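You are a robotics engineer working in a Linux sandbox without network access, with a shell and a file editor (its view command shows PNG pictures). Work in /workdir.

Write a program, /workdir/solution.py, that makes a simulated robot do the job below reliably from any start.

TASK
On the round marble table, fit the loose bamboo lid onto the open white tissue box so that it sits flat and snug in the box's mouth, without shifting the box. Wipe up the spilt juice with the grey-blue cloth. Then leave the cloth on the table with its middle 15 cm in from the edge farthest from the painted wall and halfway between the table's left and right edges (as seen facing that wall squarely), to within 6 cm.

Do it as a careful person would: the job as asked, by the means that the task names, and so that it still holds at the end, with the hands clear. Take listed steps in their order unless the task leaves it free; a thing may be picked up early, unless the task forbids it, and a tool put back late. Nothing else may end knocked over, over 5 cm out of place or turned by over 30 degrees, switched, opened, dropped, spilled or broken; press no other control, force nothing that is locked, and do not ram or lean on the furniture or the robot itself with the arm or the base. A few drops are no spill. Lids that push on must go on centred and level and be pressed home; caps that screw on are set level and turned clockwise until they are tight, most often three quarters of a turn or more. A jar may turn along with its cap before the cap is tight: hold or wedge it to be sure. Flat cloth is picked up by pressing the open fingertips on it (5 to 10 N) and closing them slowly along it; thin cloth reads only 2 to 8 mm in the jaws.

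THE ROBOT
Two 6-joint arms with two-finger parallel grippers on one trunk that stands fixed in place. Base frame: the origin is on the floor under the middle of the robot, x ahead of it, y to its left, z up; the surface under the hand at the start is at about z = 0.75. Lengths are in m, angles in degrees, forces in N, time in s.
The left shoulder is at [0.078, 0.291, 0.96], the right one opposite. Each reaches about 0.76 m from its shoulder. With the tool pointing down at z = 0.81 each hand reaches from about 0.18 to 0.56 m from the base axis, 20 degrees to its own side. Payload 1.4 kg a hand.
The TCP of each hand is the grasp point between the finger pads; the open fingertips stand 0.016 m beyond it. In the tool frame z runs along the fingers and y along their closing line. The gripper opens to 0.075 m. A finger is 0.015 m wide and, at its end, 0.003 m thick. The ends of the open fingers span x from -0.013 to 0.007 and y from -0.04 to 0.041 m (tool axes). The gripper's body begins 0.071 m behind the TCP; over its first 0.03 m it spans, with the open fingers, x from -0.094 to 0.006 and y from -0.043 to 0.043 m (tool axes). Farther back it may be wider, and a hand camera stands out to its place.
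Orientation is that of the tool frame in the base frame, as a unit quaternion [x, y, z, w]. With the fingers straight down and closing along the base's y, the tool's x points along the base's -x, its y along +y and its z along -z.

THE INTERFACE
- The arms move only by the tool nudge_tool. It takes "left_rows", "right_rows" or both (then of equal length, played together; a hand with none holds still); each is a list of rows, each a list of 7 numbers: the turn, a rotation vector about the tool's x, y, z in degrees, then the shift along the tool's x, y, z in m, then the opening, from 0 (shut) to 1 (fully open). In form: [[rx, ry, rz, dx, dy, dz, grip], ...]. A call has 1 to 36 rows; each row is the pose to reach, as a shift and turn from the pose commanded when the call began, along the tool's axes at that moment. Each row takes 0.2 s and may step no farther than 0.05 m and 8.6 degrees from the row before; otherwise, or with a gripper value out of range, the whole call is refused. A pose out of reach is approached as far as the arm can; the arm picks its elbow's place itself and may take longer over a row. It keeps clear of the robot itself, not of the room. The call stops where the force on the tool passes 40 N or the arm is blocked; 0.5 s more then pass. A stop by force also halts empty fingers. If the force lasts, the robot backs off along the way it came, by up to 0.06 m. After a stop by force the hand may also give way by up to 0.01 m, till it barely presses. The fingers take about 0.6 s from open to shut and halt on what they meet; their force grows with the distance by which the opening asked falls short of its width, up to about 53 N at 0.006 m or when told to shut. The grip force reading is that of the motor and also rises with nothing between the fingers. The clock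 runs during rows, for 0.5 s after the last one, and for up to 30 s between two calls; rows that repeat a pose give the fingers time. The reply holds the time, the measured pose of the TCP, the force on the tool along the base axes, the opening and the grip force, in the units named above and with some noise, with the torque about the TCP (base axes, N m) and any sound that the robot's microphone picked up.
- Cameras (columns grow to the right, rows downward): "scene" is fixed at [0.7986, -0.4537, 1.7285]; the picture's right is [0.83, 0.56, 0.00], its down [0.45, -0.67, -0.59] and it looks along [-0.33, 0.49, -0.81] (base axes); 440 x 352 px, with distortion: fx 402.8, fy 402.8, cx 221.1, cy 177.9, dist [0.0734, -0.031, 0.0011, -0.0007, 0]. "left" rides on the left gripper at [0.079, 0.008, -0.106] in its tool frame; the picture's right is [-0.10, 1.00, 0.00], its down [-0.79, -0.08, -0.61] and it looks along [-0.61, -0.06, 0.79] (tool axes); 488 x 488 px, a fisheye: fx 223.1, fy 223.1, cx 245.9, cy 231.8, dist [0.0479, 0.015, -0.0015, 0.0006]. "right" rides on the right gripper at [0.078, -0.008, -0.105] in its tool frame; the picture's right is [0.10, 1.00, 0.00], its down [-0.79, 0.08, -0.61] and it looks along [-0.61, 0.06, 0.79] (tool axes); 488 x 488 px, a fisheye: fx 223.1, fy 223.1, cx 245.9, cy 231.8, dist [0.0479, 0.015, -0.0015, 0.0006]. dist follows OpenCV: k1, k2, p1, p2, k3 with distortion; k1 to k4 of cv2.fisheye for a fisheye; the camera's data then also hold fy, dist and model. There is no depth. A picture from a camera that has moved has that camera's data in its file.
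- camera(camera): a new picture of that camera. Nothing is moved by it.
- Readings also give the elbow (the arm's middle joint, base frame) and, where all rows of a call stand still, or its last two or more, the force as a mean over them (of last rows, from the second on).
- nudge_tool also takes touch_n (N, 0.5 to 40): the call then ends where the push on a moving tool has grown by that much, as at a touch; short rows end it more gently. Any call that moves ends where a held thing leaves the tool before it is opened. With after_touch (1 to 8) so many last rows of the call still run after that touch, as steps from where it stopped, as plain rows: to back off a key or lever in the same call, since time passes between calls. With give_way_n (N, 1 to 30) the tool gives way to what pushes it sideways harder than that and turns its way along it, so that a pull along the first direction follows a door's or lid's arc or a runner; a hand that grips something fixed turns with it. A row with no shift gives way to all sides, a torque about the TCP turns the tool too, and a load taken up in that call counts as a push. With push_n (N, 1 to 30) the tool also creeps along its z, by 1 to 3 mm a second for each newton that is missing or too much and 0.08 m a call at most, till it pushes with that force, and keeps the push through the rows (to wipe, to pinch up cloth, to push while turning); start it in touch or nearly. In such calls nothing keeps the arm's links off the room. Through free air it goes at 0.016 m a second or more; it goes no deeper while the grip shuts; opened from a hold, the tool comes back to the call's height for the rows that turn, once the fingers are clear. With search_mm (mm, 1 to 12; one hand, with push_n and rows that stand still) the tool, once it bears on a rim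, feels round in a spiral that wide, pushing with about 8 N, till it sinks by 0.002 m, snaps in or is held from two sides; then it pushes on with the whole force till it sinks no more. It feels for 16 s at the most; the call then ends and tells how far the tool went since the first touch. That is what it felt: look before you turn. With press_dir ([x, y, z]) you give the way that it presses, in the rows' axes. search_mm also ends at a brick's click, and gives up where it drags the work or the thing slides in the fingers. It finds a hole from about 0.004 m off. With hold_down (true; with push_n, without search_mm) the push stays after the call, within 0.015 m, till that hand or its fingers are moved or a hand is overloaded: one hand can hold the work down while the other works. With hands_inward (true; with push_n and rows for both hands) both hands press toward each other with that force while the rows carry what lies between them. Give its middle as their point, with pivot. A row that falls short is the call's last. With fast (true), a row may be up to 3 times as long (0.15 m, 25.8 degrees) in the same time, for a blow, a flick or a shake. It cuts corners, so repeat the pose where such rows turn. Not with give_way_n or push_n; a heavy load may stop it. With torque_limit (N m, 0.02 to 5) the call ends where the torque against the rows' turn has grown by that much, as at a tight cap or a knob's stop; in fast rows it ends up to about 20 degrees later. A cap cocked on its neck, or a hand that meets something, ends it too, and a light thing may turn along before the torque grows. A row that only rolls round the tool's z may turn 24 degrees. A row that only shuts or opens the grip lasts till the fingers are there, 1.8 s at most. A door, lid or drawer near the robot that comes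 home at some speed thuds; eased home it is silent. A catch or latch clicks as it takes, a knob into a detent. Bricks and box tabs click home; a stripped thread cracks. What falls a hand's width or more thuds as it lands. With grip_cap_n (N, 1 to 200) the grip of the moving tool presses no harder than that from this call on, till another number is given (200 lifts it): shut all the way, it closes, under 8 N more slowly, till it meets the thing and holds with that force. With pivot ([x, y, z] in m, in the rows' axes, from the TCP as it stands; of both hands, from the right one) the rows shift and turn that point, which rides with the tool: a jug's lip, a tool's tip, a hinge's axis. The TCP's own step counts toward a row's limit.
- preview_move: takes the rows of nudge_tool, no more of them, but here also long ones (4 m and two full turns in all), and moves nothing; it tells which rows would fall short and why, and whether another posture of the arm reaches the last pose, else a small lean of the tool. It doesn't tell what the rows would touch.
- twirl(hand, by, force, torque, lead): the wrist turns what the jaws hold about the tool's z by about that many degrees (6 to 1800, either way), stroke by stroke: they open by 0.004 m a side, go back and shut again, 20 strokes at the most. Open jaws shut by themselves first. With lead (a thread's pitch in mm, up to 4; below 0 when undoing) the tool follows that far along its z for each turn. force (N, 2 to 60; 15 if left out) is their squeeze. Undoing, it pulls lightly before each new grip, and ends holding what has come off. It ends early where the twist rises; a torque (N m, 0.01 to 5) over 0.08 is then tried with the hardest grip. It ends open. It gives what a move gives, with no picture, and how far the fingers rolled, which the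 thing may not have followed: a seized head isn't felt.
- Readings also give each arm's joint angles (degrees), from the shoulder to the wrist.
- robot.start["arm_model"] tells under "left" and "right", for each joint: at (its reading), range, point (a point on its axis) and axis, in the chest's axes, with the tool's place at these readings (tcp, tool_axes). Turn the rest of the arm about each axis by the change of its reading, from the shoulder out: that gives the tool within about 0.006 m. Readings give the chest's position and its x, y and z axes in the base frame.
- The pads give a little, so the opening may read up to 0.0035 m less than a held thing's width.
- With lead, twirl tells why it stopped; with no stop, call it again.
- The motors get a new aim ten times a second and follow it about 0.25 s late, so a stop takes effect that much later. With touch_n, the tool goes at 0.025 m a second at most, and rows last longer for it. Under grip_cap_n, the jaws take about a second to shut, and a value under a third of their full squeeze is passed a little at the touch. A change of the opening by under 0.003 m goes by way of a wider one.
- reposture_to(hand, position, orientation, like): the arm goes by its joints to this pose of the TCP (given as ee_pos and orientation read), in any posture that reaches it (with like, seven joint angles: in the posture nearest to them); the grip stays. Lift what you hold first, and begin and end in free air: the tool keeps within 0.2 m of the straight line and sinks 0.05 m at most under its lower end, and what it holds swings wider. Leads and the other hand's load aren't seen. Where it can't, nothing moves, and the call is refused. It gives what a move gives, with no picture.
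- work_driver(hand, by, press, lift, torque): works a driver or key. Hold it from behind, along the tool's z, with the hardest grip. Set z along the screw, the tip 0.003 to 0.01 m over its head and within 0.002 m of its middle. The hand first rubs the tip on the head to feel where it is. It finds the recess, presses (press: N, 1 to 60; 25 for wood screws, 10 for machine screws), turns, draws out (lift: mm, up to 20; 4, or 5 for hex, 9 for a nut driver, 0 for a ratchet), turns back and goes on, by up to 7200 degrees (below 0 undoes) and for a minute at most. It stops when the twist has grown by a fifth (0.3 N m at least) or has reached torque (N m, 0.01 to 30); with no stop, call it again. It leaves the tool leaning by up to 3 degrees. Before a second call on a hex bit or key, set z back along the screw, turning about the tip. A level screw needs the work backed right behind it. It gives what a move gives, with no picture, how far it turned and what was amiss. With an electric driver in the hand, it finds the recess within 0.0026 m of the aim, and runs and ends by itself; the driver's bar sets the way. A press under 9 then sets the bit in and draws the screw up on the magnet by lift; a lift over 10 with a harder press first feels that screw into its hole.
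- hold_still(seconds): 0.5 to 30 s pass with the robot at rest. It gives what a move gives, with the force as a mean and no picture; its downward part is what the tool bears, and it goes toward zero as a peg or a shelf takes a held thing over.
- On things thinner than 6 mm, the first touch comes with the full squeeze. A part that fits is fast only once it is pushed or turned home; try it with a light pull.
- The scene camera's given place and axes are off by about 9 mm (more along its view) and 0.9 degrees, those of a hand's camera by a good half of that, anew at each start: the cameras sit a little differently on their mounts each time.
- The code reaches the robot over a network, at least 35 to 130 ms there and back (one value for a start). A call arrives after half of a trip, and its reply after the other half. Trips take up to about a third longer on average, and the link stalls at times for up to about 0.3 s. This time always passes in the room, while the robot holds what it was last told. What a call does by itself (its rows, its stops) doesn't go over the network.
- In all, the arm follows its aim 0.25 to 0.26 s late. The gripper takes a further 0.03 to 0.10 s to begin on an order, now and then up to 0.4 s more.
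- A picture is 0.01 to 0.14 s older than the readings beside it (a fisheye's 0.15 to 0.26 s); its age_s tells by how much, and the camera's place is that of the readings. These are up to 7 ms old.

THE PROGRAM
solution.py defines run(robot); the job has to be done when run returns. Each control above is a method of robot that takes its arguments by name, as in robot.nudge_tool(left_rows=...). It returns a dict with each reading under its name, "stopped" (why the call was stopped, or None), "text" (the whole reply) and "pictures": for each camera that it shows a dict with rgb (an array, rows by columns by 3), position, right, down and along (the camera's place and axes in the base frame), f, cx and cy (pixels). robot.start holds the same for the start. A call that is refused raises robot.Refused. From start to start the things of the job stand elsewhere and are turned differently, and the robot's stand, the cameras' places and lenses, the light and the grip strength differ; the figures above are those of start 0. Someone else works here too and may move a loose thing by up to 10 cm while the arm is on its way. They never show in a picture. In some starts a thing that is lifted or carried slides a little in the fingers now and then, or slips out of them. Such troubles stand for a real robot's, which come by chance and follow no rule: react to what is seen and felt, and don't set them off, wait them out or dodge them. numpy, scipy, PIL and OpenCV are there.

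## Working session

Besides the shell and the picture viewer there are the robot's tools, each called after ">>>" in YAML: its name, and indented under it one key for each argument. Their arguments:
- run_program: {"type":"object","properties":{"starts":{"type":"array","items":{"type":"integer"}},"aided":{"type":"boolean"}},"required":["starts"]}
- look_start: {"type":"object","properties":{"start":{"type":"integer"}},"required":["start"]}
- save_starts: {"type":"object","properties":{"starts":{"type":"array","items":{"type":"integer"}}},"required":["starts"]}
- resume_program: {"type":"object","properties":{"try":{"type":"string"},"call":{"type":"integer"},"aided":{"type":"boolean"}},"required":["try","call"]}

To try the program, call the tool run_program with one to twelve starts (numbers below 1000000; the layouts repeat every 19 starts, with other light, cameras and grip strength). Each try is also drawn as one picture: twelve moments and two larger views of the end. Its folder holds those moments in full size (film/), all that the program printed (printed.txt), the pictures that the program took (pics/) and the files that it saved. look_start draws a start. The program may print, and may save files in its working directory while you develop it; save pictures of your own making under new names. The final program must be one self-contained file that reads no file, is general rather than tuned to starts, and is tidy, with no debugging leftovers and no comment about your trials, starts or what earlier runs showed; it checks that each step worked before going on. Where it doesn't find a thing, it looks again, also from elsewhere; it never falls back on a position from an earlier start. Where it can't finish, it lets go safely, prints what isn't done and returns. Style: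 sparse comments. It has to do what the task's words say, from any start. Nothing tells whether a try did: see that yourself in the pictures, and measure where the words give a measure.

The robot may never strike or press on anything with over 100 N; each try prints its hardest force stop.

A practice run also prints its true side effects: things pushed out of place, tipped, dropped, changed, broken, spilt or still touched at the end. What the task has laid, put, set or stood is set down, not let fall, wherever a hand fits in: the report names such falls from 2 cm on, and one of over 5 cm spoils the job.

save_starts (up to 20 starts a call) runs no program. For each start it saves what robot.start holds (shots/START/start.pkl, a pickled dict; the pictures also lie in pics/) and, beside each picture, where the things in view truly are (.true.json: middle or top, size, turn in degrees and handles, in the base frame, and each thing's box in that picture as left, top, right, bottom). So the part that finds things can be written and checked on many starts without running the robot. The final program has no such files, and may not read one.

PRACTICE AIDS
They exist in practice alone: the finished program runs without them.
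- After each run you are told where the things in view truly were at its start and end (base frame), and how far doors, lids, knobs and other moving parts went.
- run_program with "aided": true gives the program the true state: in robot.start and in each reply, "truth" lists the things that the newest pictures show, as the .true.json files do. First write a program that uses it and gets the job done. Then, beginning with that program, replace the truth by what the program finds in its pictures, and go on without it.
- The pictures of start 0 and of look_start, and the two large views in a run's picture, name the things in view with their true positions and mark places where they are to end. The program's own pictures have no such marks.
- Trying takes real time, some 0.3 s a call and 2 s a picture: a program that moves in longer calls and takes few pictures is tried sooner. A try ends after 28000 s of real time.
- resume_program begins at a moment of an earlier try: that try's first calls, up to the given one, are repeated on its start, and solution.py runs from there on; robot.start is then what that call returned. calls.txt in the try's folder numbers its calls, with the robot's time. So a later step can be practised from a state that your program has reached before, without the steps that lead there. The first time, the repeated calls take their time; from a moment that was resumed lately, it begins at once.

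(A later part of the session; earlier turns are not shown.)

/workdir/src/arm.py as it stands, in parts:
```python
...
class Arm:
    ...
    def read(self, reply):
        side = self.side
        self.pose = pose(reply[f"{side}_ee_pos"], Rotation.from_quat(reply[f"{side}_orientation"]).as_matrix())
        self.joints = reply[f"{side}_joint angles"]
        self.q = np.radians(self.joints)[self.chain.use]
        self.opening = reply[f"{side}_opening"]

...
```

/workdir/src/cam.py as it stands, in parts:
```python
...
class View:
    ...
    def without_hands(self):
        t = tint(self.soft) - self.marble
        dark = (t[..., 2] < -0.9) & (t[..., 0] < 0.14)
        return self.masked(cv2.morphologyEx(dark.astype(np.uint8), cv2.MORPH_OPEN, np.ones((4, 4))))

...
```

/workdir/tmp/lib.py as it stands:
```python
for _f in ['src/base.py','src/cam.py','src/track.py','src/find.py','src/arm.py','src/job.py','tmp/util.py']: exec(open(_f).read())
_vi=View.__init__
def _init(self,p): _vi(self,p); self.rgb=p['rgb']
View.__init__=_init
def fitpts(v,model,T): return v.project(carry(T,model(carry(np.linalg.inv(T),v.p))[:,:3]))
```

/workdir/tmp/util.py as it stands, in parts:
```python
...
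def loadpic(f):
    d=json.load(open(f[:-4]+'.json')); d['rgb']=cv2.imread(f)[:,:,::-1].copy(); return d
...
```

```bash
cd /workdir; sed -n 1,190p runs/015_start11/printed.txt | cut -c1-190
```

```text
#1 look scene bambo [0.411, 0.286, 0.756] y-28.0 t0 [0.75, 0.763] tissu [0.595, 0.113, 0.791] y-45.0 t0 [0.75, 0.832]
    find_table ([0.5533 0.0116 0.75  ], 0.387)
#2 look scene bambo [0.411, 0.286, 0.756] y-28.0 t0 [0.75, 0.763] tissu [0.595, 0.113, 0.791] y-45.0 t0 [0.75, 0.832]
    find_box ([609.5  89.7 832. ] yaw -44.83 tilt [0. 0.], 0.652)
    viewpoint [ 566.8 -122.4  950.5] yaw -132.83 tilt [22.34 24.1 ]
#3 t6 n r [ 0.5634 -0.1231  0.9535] F [-6.8, -1.1, -1.9] op 0.0  
#4 look right bambo [0.411, 0.286, 0.756] y-28.0 t0 [0.75, 0.763] tissu [0.595, 0.113, 0.791] y-45.0 t0 [0.75, 0.832]
    find_box ([598.2 108.2 824. ] yaw -46.52 tilt [1.87 0.62], 0.673)
    viewpoint [593.  -17.1 961.6] yaw -134.52 tilt [25.82 26.26]
#5 t10 n r [ 0.5897 -0.0191  0.9485] F [8.6, 4.0, 0.9] op 0.0  
#6 look right bambo [0.411, 0.286, 0.756] y-28.0 t0 [0.75, 0.763] tissu [0.595, 0.113, 0.791] y-45.0 t0 [0.75, 0.832]
    find_box ([577.9  99.9 790.8] yaw -45.40 tilt [6.43 2.9 ], 0.840)
#7 look scene bambo [0.411, 0.286, 0.756] y-28.0 t0 [0.75, 0.763] tissu [0.595, 0.113, 0.791] y-45.0 t0 [0.75, 0.832]
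    find_lid ([438.1 251.1 763. ] yaw -27.53 tilt [0. 0.], 0.713)
    find_box ([608.2  89.1 832. ] yaw -43.63 tilt [0. 0.], 0.544)
    find_lid ([438.1 251.1 763. ] yaw -27.54 tilt [0. 0.], 0.804)
    spot_lid [438.1 251.1 763. ] yaw -27.54 tilt [0. 0.]
    is_seated False
    plan_grip ([438.1 251.1 763. ] yaw -27.54 tilt [0. 0.], [-35. -40.   4.] yaw 180.00 tilt [28.65  0.  ])
#8 t16 n l [0.3898 0.2309 0.8929] F [3.3, -2.4, 1.0] op 0.0753  
#9 look left bambo [0.411, 0.286, 0.756] y-28.0 t0 [0.75, 0.763] tissu [0.595, 0.113, 0.791] y-45.0 t0 [0.75, 0.832]
    find_lid ([427.  288.2 764.7] yaw -29.07 tilt [-1.52 -1.97], 0.894)
#10 t20 n l [0.3788 0.2692 0.8096] F [-0.9, -0.1, 2.0] op 0.0753  
#11 look left bambo [0.411, 0.286, 0.756] y-28.0 t0 [0.75, 0.763] tissu [0.595, 0.113, 0.791] y-45.0 t0 [0.75, 0.832]
    follow_lid ([424.3 286.4 765.6] yaw -29.12 tilt [-1.62 -1.78], 0.838)
#12 t22 n l [0.3739 0.2682 0.7688] F [-2.1, 0.2, 4.2] op 0.0753  
#13 t23 n l [0.3738 0.2687 0.7681] F [-5.3, 1.0, 15.2] op 0.0746  
#14 look left bambo [0.411, 0.286, 0.756] y-28.0 t0 [0.75, 0.763] tissu [0.595, 0.113, 0.791] y-45.0 t0 [0.75, 0.832]
    follow_lid ([421.8 285.  765.3] yaw -29.08 tilt [-1.79 -1.8 ], 0.718)
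    straddle [421.8 285.  765.3] yaw -29.08 tilt [-1.79 -1.8 ]
#15 t25 n l [0.3761 0.2697 0.7688] F [-7.27, 0.44, 15.67] op 0.0611 stopped in row 1 (left hand): the force on the tool passed its limit at 40 N (the readings are from after the stop); the c
#16 t26 n l [0.3764 0.2699 0.7689] F [-1.25, -0.24, 0.61] op 0.0753  stops so far: 1, the hardest at 40 N
    pick_lid None
#17 t28 n l [0.3741 0.2698 0.9158] F [-0.8, -0.7, -2.4] op 0.0753  stops so far: 1, the hardest at 40 N
#18 t29 r l [0.3738 0.27   0.9155] F [1.1, 0.5, -0.4] op 0.0753  stops so far: 1, the hardest at 40 N
#19 t31 n l [0.2388 0.4168 1.0173] F [-1.6, -1.9, -2.0] op 0.0753  stops so far: 1, the hardest at 40 N
#20 look right bambo [0.416, 0.292, 0.756] y-29.0 t0 [0.75, 0.763] tissu [0.595, 0.113, 0.791] y-45.0 t0 [0.75, 0.832]
    follow_lid ([566.9  98.1 854.4] yaw -37.17 tilt [-8.4  -0.98], 0.190)
#21 look scene bambo [0.416, 0.292, 0.756] y-29.0 t0 [0.75, 0.763] tissu [0.595, 0.113, 0.791] y-45.0 t0 [0.75, 0.832]
    find_lid ([442.7 257.6 763. ] yaw -28.83 tilt [0. 0.], 0.702)
    find_box ([608.1  88.7 832. ] yaw -43.35 tilt [0. 0.], 0.553)
    find_lid ([442.8 257.5 763. ] yaw -28.89 tilt [0. 0.], 0.808)
    spot_lid [442.8 257.5 763. ] yaw -28.89 tilt [0. 0.]
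    is_seated False
    plan_grip ([442.8 257.5 763. ] yaw -28.89 tilt [0. 0.], [-35. -40.   4.] yaw 180.00 tilt [28.65  0.  ])
#22 t37 n l [0.3949 0.2426 0.894 ] F [-1.2, 0.9, 1.6] op 0.0753  stops so far: 1, the hardest at 40 N
#23 look left bambo [0.416, 0.292, 0.756] y-29.0 t0 [0.75, 0.763] tissu [0.595, 0.113, 0.791] y-45.0 t0 [0.75, 0.832]
    find_lid ([433.2 292.8 765.7] yaw -30.08 tilt [-1.68 -1.69], 0.950)
#24 t41 n l [0.3842 0.2763 0.8089] F [0.0, -0.9, 1.8] op 0.0753  stops so far: 1, the hardest at 40 N
#25 look left bambo [0.416, 0.292, 0.756] y-29.0 t0 [0.75, 0.763] tissu [0.595, 0.113, 0.791] y-45.0 t0 [0.75, 0.832]
    follow_lid ([429.1 292.8 765.1] yaw -29.84 tilt [-1.61 -1.88], 0.902)
#26 t43 n l [0.3799 0.2756 0.7689] F [-0.4, 0.0, 2.0] op 0.0753  stops so far: 1, the hardest at 40 N
#27 t44 n l [0.3798 0.2753 0.768 ] F [-4.4, 0.9, 12.5] op 0.0748  stops so far: 1, the hardest at 40 N
#28 look left bambo [0.416, 0.292, 0.756] y-29.0 t0 [0.75, 0.763] tissu [0.595, 0.113, 0.791] y-45.0 t0 [0.75, 0.832]
    follow_lid ([427.6 289.6 764.7] yaw -29.97 tilt [-1.76 -2.03], 0.805)
    straddle [427.6 289.6 764.7] yaw -29.97 tilt [-1.76 -2.03]
#29 t45 n l [0.3823 0.2761 0.769 ] F [-4.9, 0.93, 13.92] op 0.0632 stopped in row 1 (left hand): the force on the tool passed its limit at 40 N (the readings are from after the stop); the co
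#30 t46 n l [0.3826 0.2762 0.769 ] F [1.3, 0.27, 0.23] op 0.0749  stops so far: 2, the hardest at 40 N
    pick_lid None
#31 t48 n l [0.3797 0.2761 0.9158] F [0.9, -0.2, -1.9] op 0.0749  stops so far: 2, the hardest at 40 N
#32 t49 r l [0.3796 0.276  0.9155] F [-0.8, 0.5, 2.1] op 0.0749  stops so far: 2, the hardest at 40 N
#33 t52 n l [0.2382 0.4188 1.0202] F [-0.1, -2.0, -0.3] op 0.0749  stops so far: 2, the hardest at 40 N
#34 look right bambo [0.422, 0.3, 0.756] y-29.0 t0 [0.75, 0.763] tissu [0.595, 0.113, 0.791] y-45.0 t0 [0.75, 0.832]
    follow_lid ([570.3 103.  851.3] yaw -39.17 tilt [-9.01 -1.96], 0.203)
#35 look scene bambo [0.422, 0.3, 0.756] y-29.0 t0 [0.75, 0.763] tissu [0.595, 0.113, 0.791] y-45.0 t0 [0.75, 0.832]
    find_lid ([448.  264.4 763. ] yaw -29.92 tilt [0. 0.], 0.710)
    find_box ([608.1  88.9 832. ] yaw -43.47 tilt [0. 0.], 0.561)
    find_lid ([448.1 264.4 763. ] yaw -29.85 tilt [0. 0.], 0.809)
    spot_lid [448.1 264.4 763. ] yaw -29.85 tilt [0. 0.]
    is_seated False
    plan_grip ([448.1 264.4 763. ] yaw -29.85 tilt [0. 0.], [-35. -40.   4.] yaw 180.00 tilt [28.65  0.  ])
#36 t58 n l [0.398  0.2487 0.893 ] F [-1.6, 0.9, 0.7] op 0.0749  stops so far: 2, the hardest at 40 N
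#37 look left bambo [0.422, 0.3, 0.756] y-29.0 t0 [0.75, 0.763] tissu [0.595, 0.113, 0.791] y-45.0 t0 [0.75, 0.832]
    find_lid ([439.1 300.1 765.5] yaw -30.97 tilt [-1.68 -2.01], 0.943)
#38 t62 n l [0.39   0.2832 0.8107] F [-0.3, -1.0, 2.0] op 0.0749  stops so far: 2, the hardest at 40 N
#39 look left bambo [0.422, 0.3, 0.756] y-29.0 t0 [0.75, 0.763] tissu [0.595, 0.113, 0.791] y-45.0 t0 [0.75, 0.832]
    follow_lid ([434.7 300.2 765.1] yaw -30.71 tilt [-1.6  -1.99], 0.916)
#40 t64 n l [0.3837 0.2834 0.7687] F [-1.7, -0.4, 3.6] op 0.0749  stops so far: 2, the hardest at 40 N
#41 t65 n l [0.3837 0.2837 0.7678] F [-4.9, 0.1, 14.4] op 0.0745  stops so far: 2, the hardest at 40 N
#42 look left bambo [0.422, 0.3, 0.756] y-29.0 t0 [0.75, 0.763] tissu [0.595, 0.113, 0.791] y-45.0 t0 [0.75, 0.832]
    follow_lid ([433.2 298.5 764.7] yaw -30.59 tilt [-1.77 -2.11], 0.822)
    straddle [433.2 298.5 764.7] yaw -30.59 tilt [-1.77 -2.11]
#43 t66 n l [0.3859 0.2843 0.7687] F [-5.5, -0.36, 13.72] op 0.0495 stopped in row 1 (left hand): the force on the tool passed its limit at 40 N (the readings are from after the stop); the c
#44 look left bambo [0.427, 0.306, 0.756] y-30.0 t0 [0.75, 0.763] tissu [0.595, 0.113, 0.791] y-45.0 t0 [0.75, 0.832]
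    follow_lid ([438.6 304.2 766.2] yaw -31.43 tilt [-1.83 -2.07], 0.772)
#45 t68 n l [0.3783 0.2836 0.9007] F [0.8, 0.6, -3.1] op 0.0462  stops so far: 3, the hardest at 40 N
#46 look left bambo [0.417, 0.306, 0.886] y-30.0 t2 [0.874, 0.898] tissu [0.595, 0.113, 0.791] y-45.0 t0 [0.75, 0.832]
    follow_lid ([430.6 303.5 896.1] yaw -31.38 tilt [ 0.47 -2.24], 0.771)
    pick_lid [-27.6  43.8  21.8] yaw -179.39 tilt [-29.05  -0.15]
#47 t69 r l [0.3754 0.2842 0.8995] F [-1.1, -0.5, -1.0] op 0.0462  stops so far: 3, the hardest at 40 N
#48 t72 n l [0.5347 0.1044 0.9022] F [-6.5, 3.1, -1.6] op 0.0462  stops so far: 3, the hardest at 40 N
#49 look right bambo [0.578, 0.121, 0.885] y-44.0 t4 [0.871, 0.9] tissu [0.595, 0.113, 0.791] y-45.0 t0 [0.75, 0.832]
    follow_lid ([588.  119.6 888. ] yaw -45.11 tilt [6.07 1.6 ], 0.687)
    find_box ([554.9  68.  832.4] yaw -48.80 tilt [-1.05  1.05], 0.322)
    find_box ([554.4  67.7 832.9] yaw -49.12 tilt [-0.92  1.43], 0.321)
    lid_over_box None
    seat_lid False
#50 t81 n l [0.5352 0.1038 0.9066] F [-5.9, 2.5, -2.7] op 0.0462  stops so far: 3, the hardest at 40 N
#51 t84 n l [0.382  0.2827 0.9082] F [5.5, 0.3, -2.0] op 0.0462  stops so far: 3, the hardest at 40 N
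#52 t86 n l [0.3803 0.284  0.7772] F [0.5, -0.2, 1.2] op 0.0462  stops so far: 3, the hardest at 40 N
#53 t87 n l [0.3842 0.2844 0.7701] F [-0.6, -0.8, 1.8] op 0.0462  stops so far: 3, the hardest at 40 N
#54 t88 n l [0.3862 0.2844 0.7681] F [-2.8, -0.8, 9.6] op 0.0462  stops so far: 3, the hardest at 40 N
#55 t89 n l [0.3862 0.2843 0.768 ] F [-4.1, -0.1, 10.9] op 0.0462  stops so far: 3, the hardest at 40 N
#56 t91 n l [0.3804 0.2758 0.769 ] F [-6.65, -1.94, 14.87] op 0.0743  stops so far: 3, the hardest at 40 N
#57 t93 n l [0.3837 0.2828 0.9164] F [0.6, -0.2, -1.7] op 0.0751  stops so far: 3, the hardest at 40 N
#58 t95 n l [0.2408 0.4172 1.0195] F [-2.1, -2.0, -2.1] op 0.0751  stops so far: 3, the hardest at 40 N
#59 look right bambo [0.427, 0.306, 0.756] y-30.0 t0 [0.75, 0.763] tissu [0.595, 0.113, 0.791] y-45.0 t0 [0.75, 0.832]
    follow_lid ([551.4  71.2 828.5] yaw -48.34 tilt [23.06 22.95], 0.220)
#60 look scene bambo [0.427, 0.306, 0.756] y-30.0 t0 [0.75, 0.763] tissu [0.595, 0.113, 0.791] y-45.0 t0 [0.75, 0.832]
#61 look right bambo [0.427, 0.306, 0.756] y-30.0 t0 [0.75, 0.763] tissu [0.595, 0.113, 0.791] y-45.0 t0 [0.75, 0.832]
    find_lid ([464.3 297.2 804.2] yaw -29.27 tilt [-2.41 -0.96], 0.664)
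    spot_lid [464.3 297.2 804.2] yaw -29.27 tilt [-2.41 -0.96]
    is_seated False
    plan_grip ([464.3 297.2 804.2] yaw -29.27 tilt [-2.41 -0.96], [-35. -40.   4.] yaw 180.00 tilt [28.65  0.  ])
#62 t100 n l [0.416  0.2815 0.8981] F [-0.1, -0.1, 1.8] op 0.0751  stops so far: 3, the hardest at 40 N
#63 look left bambo [0.427, 0.306, 0.756] y-30.0 t0 [0.75, 0.763] tissu [0.595, 0.113, 0.791] y-45.0 t0 [0.75, 0.832]
    follow_lid ([443.7 307.9 764.6] yaw -31.27 tilt [-1.55 -2.07], 0.963)
#64 t103 n l [0.3941 0.291  0.8133] F [0.0, -0.5, 3.2] op 0.0751  stops so far: 3, the hardest at 40 N
#65 look left bambo [0.427, 0.306, 0.756] y-30.0 t0 [0.75, 0.763] tissu [0.595, 0.113, 0.791] y-45.0 t0 [0.75, 0.832]
    follow_lid ([440.1 306.5 765.1] yaw -31.12 tilt [-1.57 -1.99], 0.938)
#66 t104 n l [0.3897 0.2901 0.7913] F [0.5, -0.8, 2.3] op 0.0751  stops so far: 3, the hardest at 40 N
#67 look left bambo [0.427, 0.306, 0.756] y-30.0 t0 [0.75, 0.763] tissu [0.595, 0.113, 0.791] y-45.0 t0 [0.75, 0.832]
    follow_lid ([439.2 304.7 765. ] yaw -31.24 tilt [-1.75 -2.07], 0.916)
#68 t106 n l [0.3881 0.2906 0.7698] F [-2.5, -1.5, 2.9] op 0.0751  stops so far: 3, the hardest at 40 N
#69 look left bambo [0.427, 0.306, 0.756] y-30.0 t0 [0.75, 0.763] tissu [0.595, 0.113, 0.791] y-45.0 t0 [0.75, 0.832]
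    follow_lid ([438.2 304.  765.3] yaw -31.27 tilt [-1.81 -2.05], 0.843)
#70 t107 n l [0.3881 0.2889 0.7701] F [0.1, 0.7, 0.4] op 0.0751  stops so far: 3, the hardest at 40 N
#71 look left bambo [0.427, 0.306, 0.756] y-30.0 t0 [0.75, 0.763] tissu [0.595, 0.113, 0.791] y-45.0 t0 [0.75, 0.832]
    follow_lid ([438.4 302.7 765.6] yaw -31.25 tilt [-1.81 -2.14], 0.818)
    straddle [438.4 302.7 765.6] yaw -31.25 tilt [-1.81 -2.14]
#72 t109 n l [0.3868 0.2876 0.7697] F [0.55, 0.48, 0.71] op 0.0463  stops so far: 3, the hardest at 40 N
#73 look left bambo [0.429, 0.309, 0.757] y-30.0 t0 [0.75, 0.763] tissu [0.595, 0.113, 0.791] y-45.0 t0 [0.75, 0.832]
    follow_lid ([440.8 306.  766. ] yaw -31.80 tilt [-1.8  -2.04], 0.774)
#74 t112 n l [0.3773 0.2866 0.9013] F [-0.5, 0.3, -3.1] op 0.0463  stops so far: 3, the hardest at 40 N
#75 look left bambo [0.418, 0.308, 0.886] y-30.0 t2 [0.875, 0.898] tissu [0.595, 0.113, 0.791] y-45.0 t0 [0.75, 0.832]
    follow_lid ([431.8 305.  895.8] yaw -31.69 tilt [ 0.32 -2.06], 0.781)
    pick_lid [-29.2  44.1  23.1] yaw -179.97 tilt [-28.48  -0.47]
#76 t115 n l [0.5331 0.1063 0.9031] F [-7.2, 2.9, -3.6] op 0.0463  stops so far: 3, the hardest at 40 N
#77 look right bambo [0.578, 0.122, 0.885] y-44.0 t4 [0.871, 0.9] tissu [0.595, 0.113, 0.791] y-45.0 t0 [0.75, 0.832]
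    follow_lid ([587.5 120.6 888.1] yaw -44.83 tilt [6.09 1.58], 0.690)
    find_box ([557.2  70.4 835.2] yaw -49.58 tilt [0.47 4.03], 0.333)
    find_box ([557.5  70.7 834.9] yaw -49.68 tilt [0.38 3.79], 0.334)
    lid_over_box None
    seat_lid False
#78 t122 n l [0.5339 0.1059 0.9074] F [-1.3, 0.2, -1.6] op 0.0463  stops so far: 3, the hardest at 40 N
#79 t124 n l [0.3814 0.2846 0.9046] F [4.0, 0.0, -1.6] op 0.0463  stops so far: 3, the hardest at 40 N
#80 t127 n l [0.3807 0.2854 0.7777] F [0.5, -0.6, 1.0] op 0.0463  stops so far: 3, the hardest at 40 N
#81 t128 n l [0.3819 0.2854 0.77  ] F [0.6, -0.1, 2.2] op 0.0463  stops so far: 3, the hardest at 40 N
#82 t129 n l [0.3827 0.2847 0.7689] F [-3.9, 0.3, 11.3] op 0.0463  stops so far: 3, the hardest at 40 N
#83 t130 n l [0.3827 0.2848 0.7687] F [-6.1, -0.1, 13.2] op 0.0463  stops so far: 3, the hardest at 40 N
#84 t131 n l [0.3817 0.2826 0.7701] F [-5.76, 0.01, 14.86] op 0.0545 stopped in row 1 (left hand): the force on the tool passed its limit at 40 N (the readings are from after the stop); the 
#85 t133 n l [0.3808 0.2827 0.9144] F [-2.0, 1.9, -2.4] op 0.0749  stops so far: 4, the hardest at 40 N
#86 t134 r l [0.3806 0.2826 0.9141] F [-0.3, 1.8, 0.5] op 0.0749  stops so far: 4, the hardest at 40 N
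#87 t136 n l [0.2397 0.4177 1.02  ] F [-0.6, -1.8, -1.4] op 0.0749  stops so far: 4, the hardest at 40 N
#88 look right bambo [0.424, 0.305, 0.756] y-29.0 t0 [0.75, 0.763] tissu [0.595, 0.113, 0.791] y-45.0 t0 [0.75, 0.832]
    follow_lid ([572.2 101.2 851.4] yaw -37.16 tilt [-5.89 -0.66], 0.205)
#89 look scene bambo [0.424, 0.305, 0.756] y-29.0 t0 [0.75, 0.763] tissu [0.595, 0.113, 0.791] y-45.0 t0 [0.75, 0.832]
#90 look right bambo [0.424, 0.305, 0.756] y-29.0 t0 [0.75, 0.763] tissu [0.595, 0.113, 0.791] y-45.0 t0 [0.75, 0.832]
    find_lid ([462.6 292.9 805.4] yaw -28.73 tilt [-2.42 -0.67], 0.668)
    spot_lid [462.6 292.9 805.4] yaw -28.73 tilt [-2.42 -0.67]
    is_seated False
    plan_grip ([462.6 292.9 805.4] yaw -28.73 tilt [-2.42 -0.67], [-35. -40.   4.] yaw 180.00 tilt [28.65  0.  ])
#91 t142 n l [0.4139 0.2767 0.8995] F [-0.7, 0.8, 1.6] op 0.0749  stops so far: 4, the hardest at 40 N
#92 look left bambo [0.424, 0.305, 0.756] y-29.0 t0 [0.75, 0.763] tissu [0.595, 0.113, 0.791] y-45.0 t0 [0.75, 0.832]
    follow_lid ([441.4 307.2 764.1] yaw -30.60 tilt [-1.62 -2.2 ], 0.965)
#93 t145 n l [0.3918 0.2906 0.8139] F [1.0, -1.6, 2.3] op 0.0749  stops so far: 4, the hardest at 40 N
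#94 look left bambo [0.424, 0.305, 0.756] y-29.0 t0 [0.75, 0.763] tissu [0.595, 0.113, 0.791] y-45.0 t0 [0.75, 0.832]
    follow_lid ([437.5 305.8 765. ] yaw -30.48 tilt [-1.59 -1.96], 0.924)
#95 t146 n l [0.3869 0.2895 0.7905] F [-2.3, -1.5, 1.8] op 0.0749  stops so far: 4, the hardest at 40 N
#96 look left bambo [0.424, 0.305, 0.756] y-29.0 t0 [0.75, 0.763] tissu [0.595, 0.113, 0.791] y-45.0 t0 [0.75, 0.832]
    follow_lid ([436.5 304.3 765.2] yaw -30.70 tilt [-1.59 -1.9 ], 0.914)
#97 t147 n l [0.3866 0.2875 0.7711] F [0.3, 0.6, 1.5] op 0.0749  stops so far: 4, the hardest at 40 N
#98 look left bambo [0.424, 0.305, 0.756] y-29.0 t0 [0.75, 0.763] tissu [0.595, 0.113, 0.791] y-45.0 t0 [0.75, 0.832]
    follow_lid ([435.9 303.3 765.5] yaw -30.45 tilt [-1.81 -2.15], 0.827)
#99 t148 n l [0.3835 0.2863 0.7691] F [0.2, 0.4, 1.0] op 0.0749  stops so far: 4, the hardest at 40 N
#100 look left bambo [0.424, 0.305, 0.756] y-29.0 t0 [0.75, 0.763] tissu [0.595, 0.113, 0.791] y-45.0 t0 [0.75, 0.832]
    follow_lid ([435.9 302.3 765.7] yaw -30.60 tilt [-1.78 -2.08], 0.813)
    straddle [435.9 302.3 765.7] yaw -30.60 tilt [-1.78 -2.08]
#101 t151 n l [0.383  0.2855 0.7688] F [-0.02, 0.67, 1.36] op 0.0465  stops so far: 4, the hardest at 40 N
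#102 look left bambo [0.426, 0.307, 0.757] y-30.0 t0 [0.75, 0.763] tissu [0.595, 0.113, 0.791] y-45.0 t0 [0.75, 0.832]
    follow_lid ([437.4 304.2 766.3] yaw -31.20 tilt [-1.85 -2.13], 0.774)
#103 t153 n l [0.375  0.2856 0.9026] F [0.1, -0.5, -3.5] op 0.0465  stops so far: 4, the hardest at 40 N
#104 look left bambo [0.416, 0.306, 0.888] y-30.0 t2 [0.877, 0.9] tissu [0.595, 0.113, 0.791] y-45.0 t0 [0.75, 0.832]
    follow_lid ([429.5 304.1 897.9] yaw -31.07 tilt [ 0.32 -2.12], 0.779)
    pick_lid [-30.1  43.9  22.6] yaw -179.91 tilt [-28.31  -0.4 ]
#105 t156 n l [0.532  0.1073 0.9019] F [-8.2, 2.7, -2.5] op 0.0465  stops so far: 4, the hardest at 40 N
#106 look right bambo [0.577, 0.123, 0.885] y-44.0 t4 [0.87, 0.9] tissu [0.595, 0.113, 0.791] y-45.0 t0 [0.75, 0.832]
    follow_lid ([586.9 120.3 887.8] yaw -45.08 tilt [6.19 1.6 ], 0.668)
    find_box ([544.6  58.9 834.7] yaw -50.60 tilt [ 8.72 11.38], 0.332)
    find_box ([544.5  58.9 834.8] yaw -50.54 tilt [ 8.72 11.44], 0.334)
```

View /workdir/runs/015_start6/film.png

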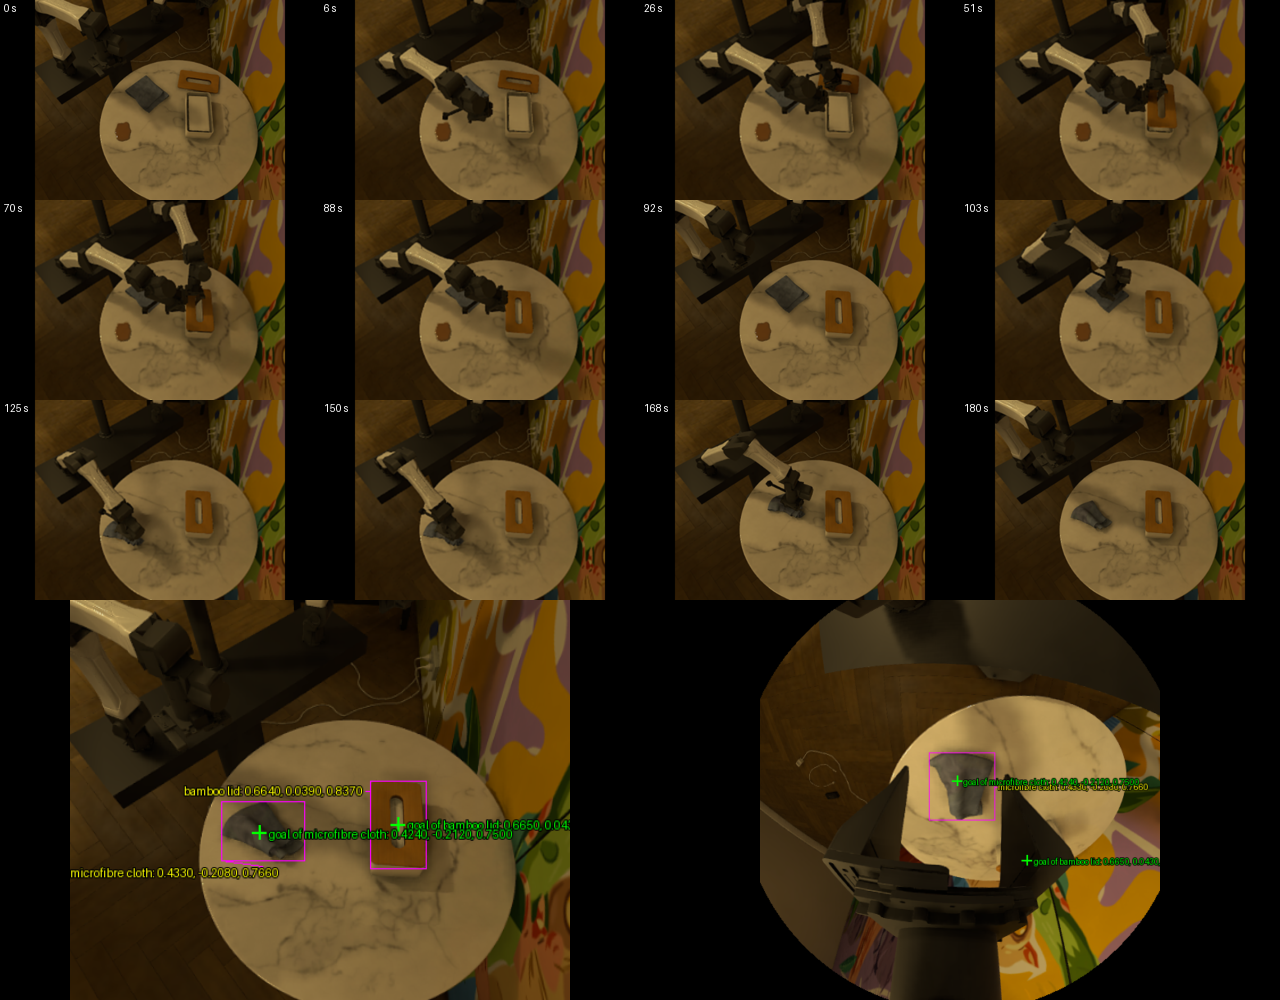

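```bash
cd /workdir; cat > tmp/b.py <<'E'
exec(open('tmp/lib.py').read())
def drift(a,b):
    ga,gb=[cv2.cvtColor(v.rgb,cv2.COLOR_RGB2GRAY) for v in (a,b)]
    m=(a.without_hands().seen>0).astype(np.uint8); m=cv2.erode(m,np.ones((15,15)))
    p=cv2.goodFeaturesToTrack(ga,200,0.01,8,mask=m)
    q,st,e=cv2.calcOpticalFlowPyrLK(ga,gb,p,None,winSize=(21,21),maxLevel=4)
    d=(q-p)[st[:,0]>0,0]
    return np.median(d,0), np.median(np.abs(d-np.median(d,0)),0)
for d in ['015_start11','015_start6','011_start0']:
    fs=sorted(glob.glob(f'runs/{d}/pics/*right.png'))[2:16]
    vs=[View(loadpic(f)) for f in fs]
    for f,v in zip(fs,vs): print(f[5:],v.p,v.R[:,2],*drift(vs[1],v), json.load(open(f[:-4]+'.json'))['age_s'])
E
python tmp/b.py
```

```text
015_start11/pics/007_right.png [ 0.506  -0.1169  0.9816] [ 0.6328  0.7331 -0.2491] [  4.0215 -28.6148] [2.9476 3.0925] 0.224
015_start11/pics/024_right.png [ 0.5063 -0.1166  0.9798] [ 0.6323  0.7329 -0.2512] [0. 0.] [0. 0.] 0.222
015_start11/pics/041_right.png [ 0.5062 -0.117   0.9793] [ 0.6317  0.7326 -0.2534] [-0.2262  0.7899] [0.2484 0.291 ] 0.228
015_start11/pics/059_right.png [ 0.5055 -0.1171  0.9769] [ 0.6306  0.732  -0.2577] [-0.5637  2.6846] [1.618  1.9129] 0.215
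015_start11/pics/072_right.png [ 0.5056 -0.117   0.9774] [ 0.631   0.7323 -0.2561] [-0.3579  2.1667] [0.2085 0.269 ] 0.24
015_start11/pics/074_right.png [ 0.5057 -0.1169  0.9774] [ 0.6311  0.7323 -0.256 ] [-0.3924  2.0721] [0.3614 0.4968] 0.22
015_start11/pics/092_right.png [ 0.5057 -0.1169  0.9777] [ 0.6314  0.7323 -0.2552] [-0.354   1.8125] [0.58   0.5153] 0.232
015_start11/pics/106_right.png [ 0.5056 -0.1172  0.9757] [ 0.6309  0.7322 -0.2567] [-0.4037  2.6596] [0.7453 1.0268] 0.231
015_start11/pics/108_right.png [ 0.5056 -0.1172  0.9758] [ 0.631   0.7322 -0.2566] [-0.3963  2.7987] [0.2565 0.4261] 0.238
015_start11/pics/126_right.png [ 0.5057 -0.1172  0.9763] [ 0.6318  0.7322 -0.2546] [-0.3478  2.1034] [0.1965 0.3136] 0.222
015_start11/pics/138_right.png [ 0.5058 -0.1171  0.9768] [ 0.6321  0.7324 -0.2531] [-0.2209  1.4756] [0.1636 0.2486] 0.234
015_start11/pics/140_right.png [ 0.5058 -0.1171  0.9768] [ 0.6321  0.7324 -0.2531] [-0.1976  1.3929] [0.325 0.426] 0.231
015_start11/pics/157_right.png [ 0.506  -0.1171  0.9769] [ 0.6321  0.7326 -0.2524] [-0.2107  1.0865] [0.6627 0.7185] 0.222
015_start11/pics/170_right.png [ 0.5062 -0.117   0.9772] [ 0.6322  0.7327 -0.2518] [-0.1365  0.8605] [0.332  0.4123] 0.221
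015_start6/pics/007_right.png [ 0.5767 -0.1908  0.9963] [0.6217 0.7818 0.0483] [0.2828 0.4517] [1.0141 1.2488] 0.179
015_start6/pics/025_right.png [ 0.577  -0.1905  0.9964] [0.6214 0.7819 0.0497] [0. 0.] [0. 0.] 0.191
015_start6/pics/028_right.png [ 0.5771 -0.1904  0.9964] [0.6213 0.782  0.0499] [-0.0838 -0.0181] [0.0587 0.0649] 0.178
015_start6/pics/032_right.png [ 0.5772 -0.1906  0.9963] [0.6214 0.7819 0.05  ] [-0.1133 -0.1024] [0.2258 0.2973] 0.178
015_start6/pics/036_right.png [ 0.5773 -0.1906  0.9962] [0.6214 0.7819 0.0501] [-0.1772 -0.1158] [0.2623 0.3576] 0.197
015_start6/pics/038_right.png [ 0.5773 -0.1905  0.9962] [0.6214 0.7819 0.0502] [-0.2396 -0.1257] [0.2687 0.3431] 0.205
015_start6/pics/041_right.png [ 0.5773 -0.1905  0.9962] [0.6213 0.782  0.0502] [-0.2504 -0.0081] [0.0626 0.0933] 0.205
015_start6/pics/044_right.png [ 0.5773 -0.1904  0.9961] [0.6212 0.782  0.0503] [-0.2863 -0.0175] [0.0659 0.0853] 0.204
015_start6/pics/048_right.png [ 0.5774 -0.1904  0.9961] [0.6212 0.782  0.0504] [-0.3516 -0.0253] [0.2681 0.4043] 0.204
015_start6/pics/051_right.png [ 0.5774 -0.1904  0.996 ] [0.6212 0.7821 0.0504] [-0.3964 -0.0474] [0.3606 0.4735] 0.179
015_start6/pics/053_right.png [ 0.5774 -0.1904  0.996 ] [0.6211 0.7821 0.0504] [-0.3979  0.033 ] [0.2056 0.2433] 0.205
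015_start6/pics/057_right.png [ 0.5774 -0.1903  0.9959] [0.6211 0.7821 0.0504] [-0.4103 -0.1028] [0.4734 0.6758] 0.182
015_start6/pics/060_right.png [ 0.5774 -0.1903  0.9959] [0.6211 0.7821 0.0504] [-0.4555  0.0269] [0.2288 0.2711] 0.18
015_start6/pics/063_right.png [ 0.5774 -0.1903  0.9959] [0.6211 0.7821 0.0504] [-0.5075  0.0625] [0.1534 0.2001] 0.185
011_start0/pics/005_right.png [ 0.5442 -0.0792  1.0068] [0.7721 0.6217 0.1316] [ 0.6407 -0.0912] [0.1599 0.1784] 0.203
011_start0/pics/018_right.png [ 0.5438 -0.0787  1.0064] [0.7712 0.6228 0.1319] [0. 0.] [0. 0.] 0.214
011_start0/pics/021_right.png [ 0.5438 -0.0785  1.0063] [0.7711 0.623  0.1318] [-0.146   0.0058] [0.1915 0.2495] 0.204
011_start0/pics/025_right.png [ 0.5438 -0.0784  1.0062] [0.771  0.6231 0.1317] [-0.2547  0.132 ] [0.087  0.0897] 0.212
011_start0/pics/029_right.png [ 0.5438 -0.0784  1.0061] [0.7709 0.6232 0.1315] [-0.3526  0.1717] [0.092  0.1204] 0.209
011_start0/pics/032_right.png [ 0.5438 -0.0783  1.006 ] [0.7708 0.6233 0.1315] [-0.442   0.2466] [0.0986 0.104 ] 0.227
011_start0/pics/036_right.png [ 0.5438 -0.0782  1.006 ] [0.7708 0.6234 0.1314] [-0.4671  0.203 ] [0.4279 0.619 ] 0.233
011_start0/pics/038_right.png [ 0.5438 -0.0782  1.0059] [0.7708 0.6234 0.1313] [-0.5222  0.2187] [0.2983 0.4144] 0.221
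011_start0/pics/040_right.png [ 0.5437 -0.0782  1.0059] [0.7707 0.6235 0.1313] [-0.5741  0.2859] [0.1226 0.1376] 0.208
011_start0/pics/044_right.png [ 0.5438 -0.0781  1.0059] [0.7708 0.6235 0.131 ] [-0.6327  0.2675] [0.4337 0.6158] 0.215
011_start0/pics/046_right.png [ 0.5438 -0.0781  1.0058] [0.7707 0.6236 0.1309] [-0.6998  0.4407] [0.0894 0.0704] 0.231
```

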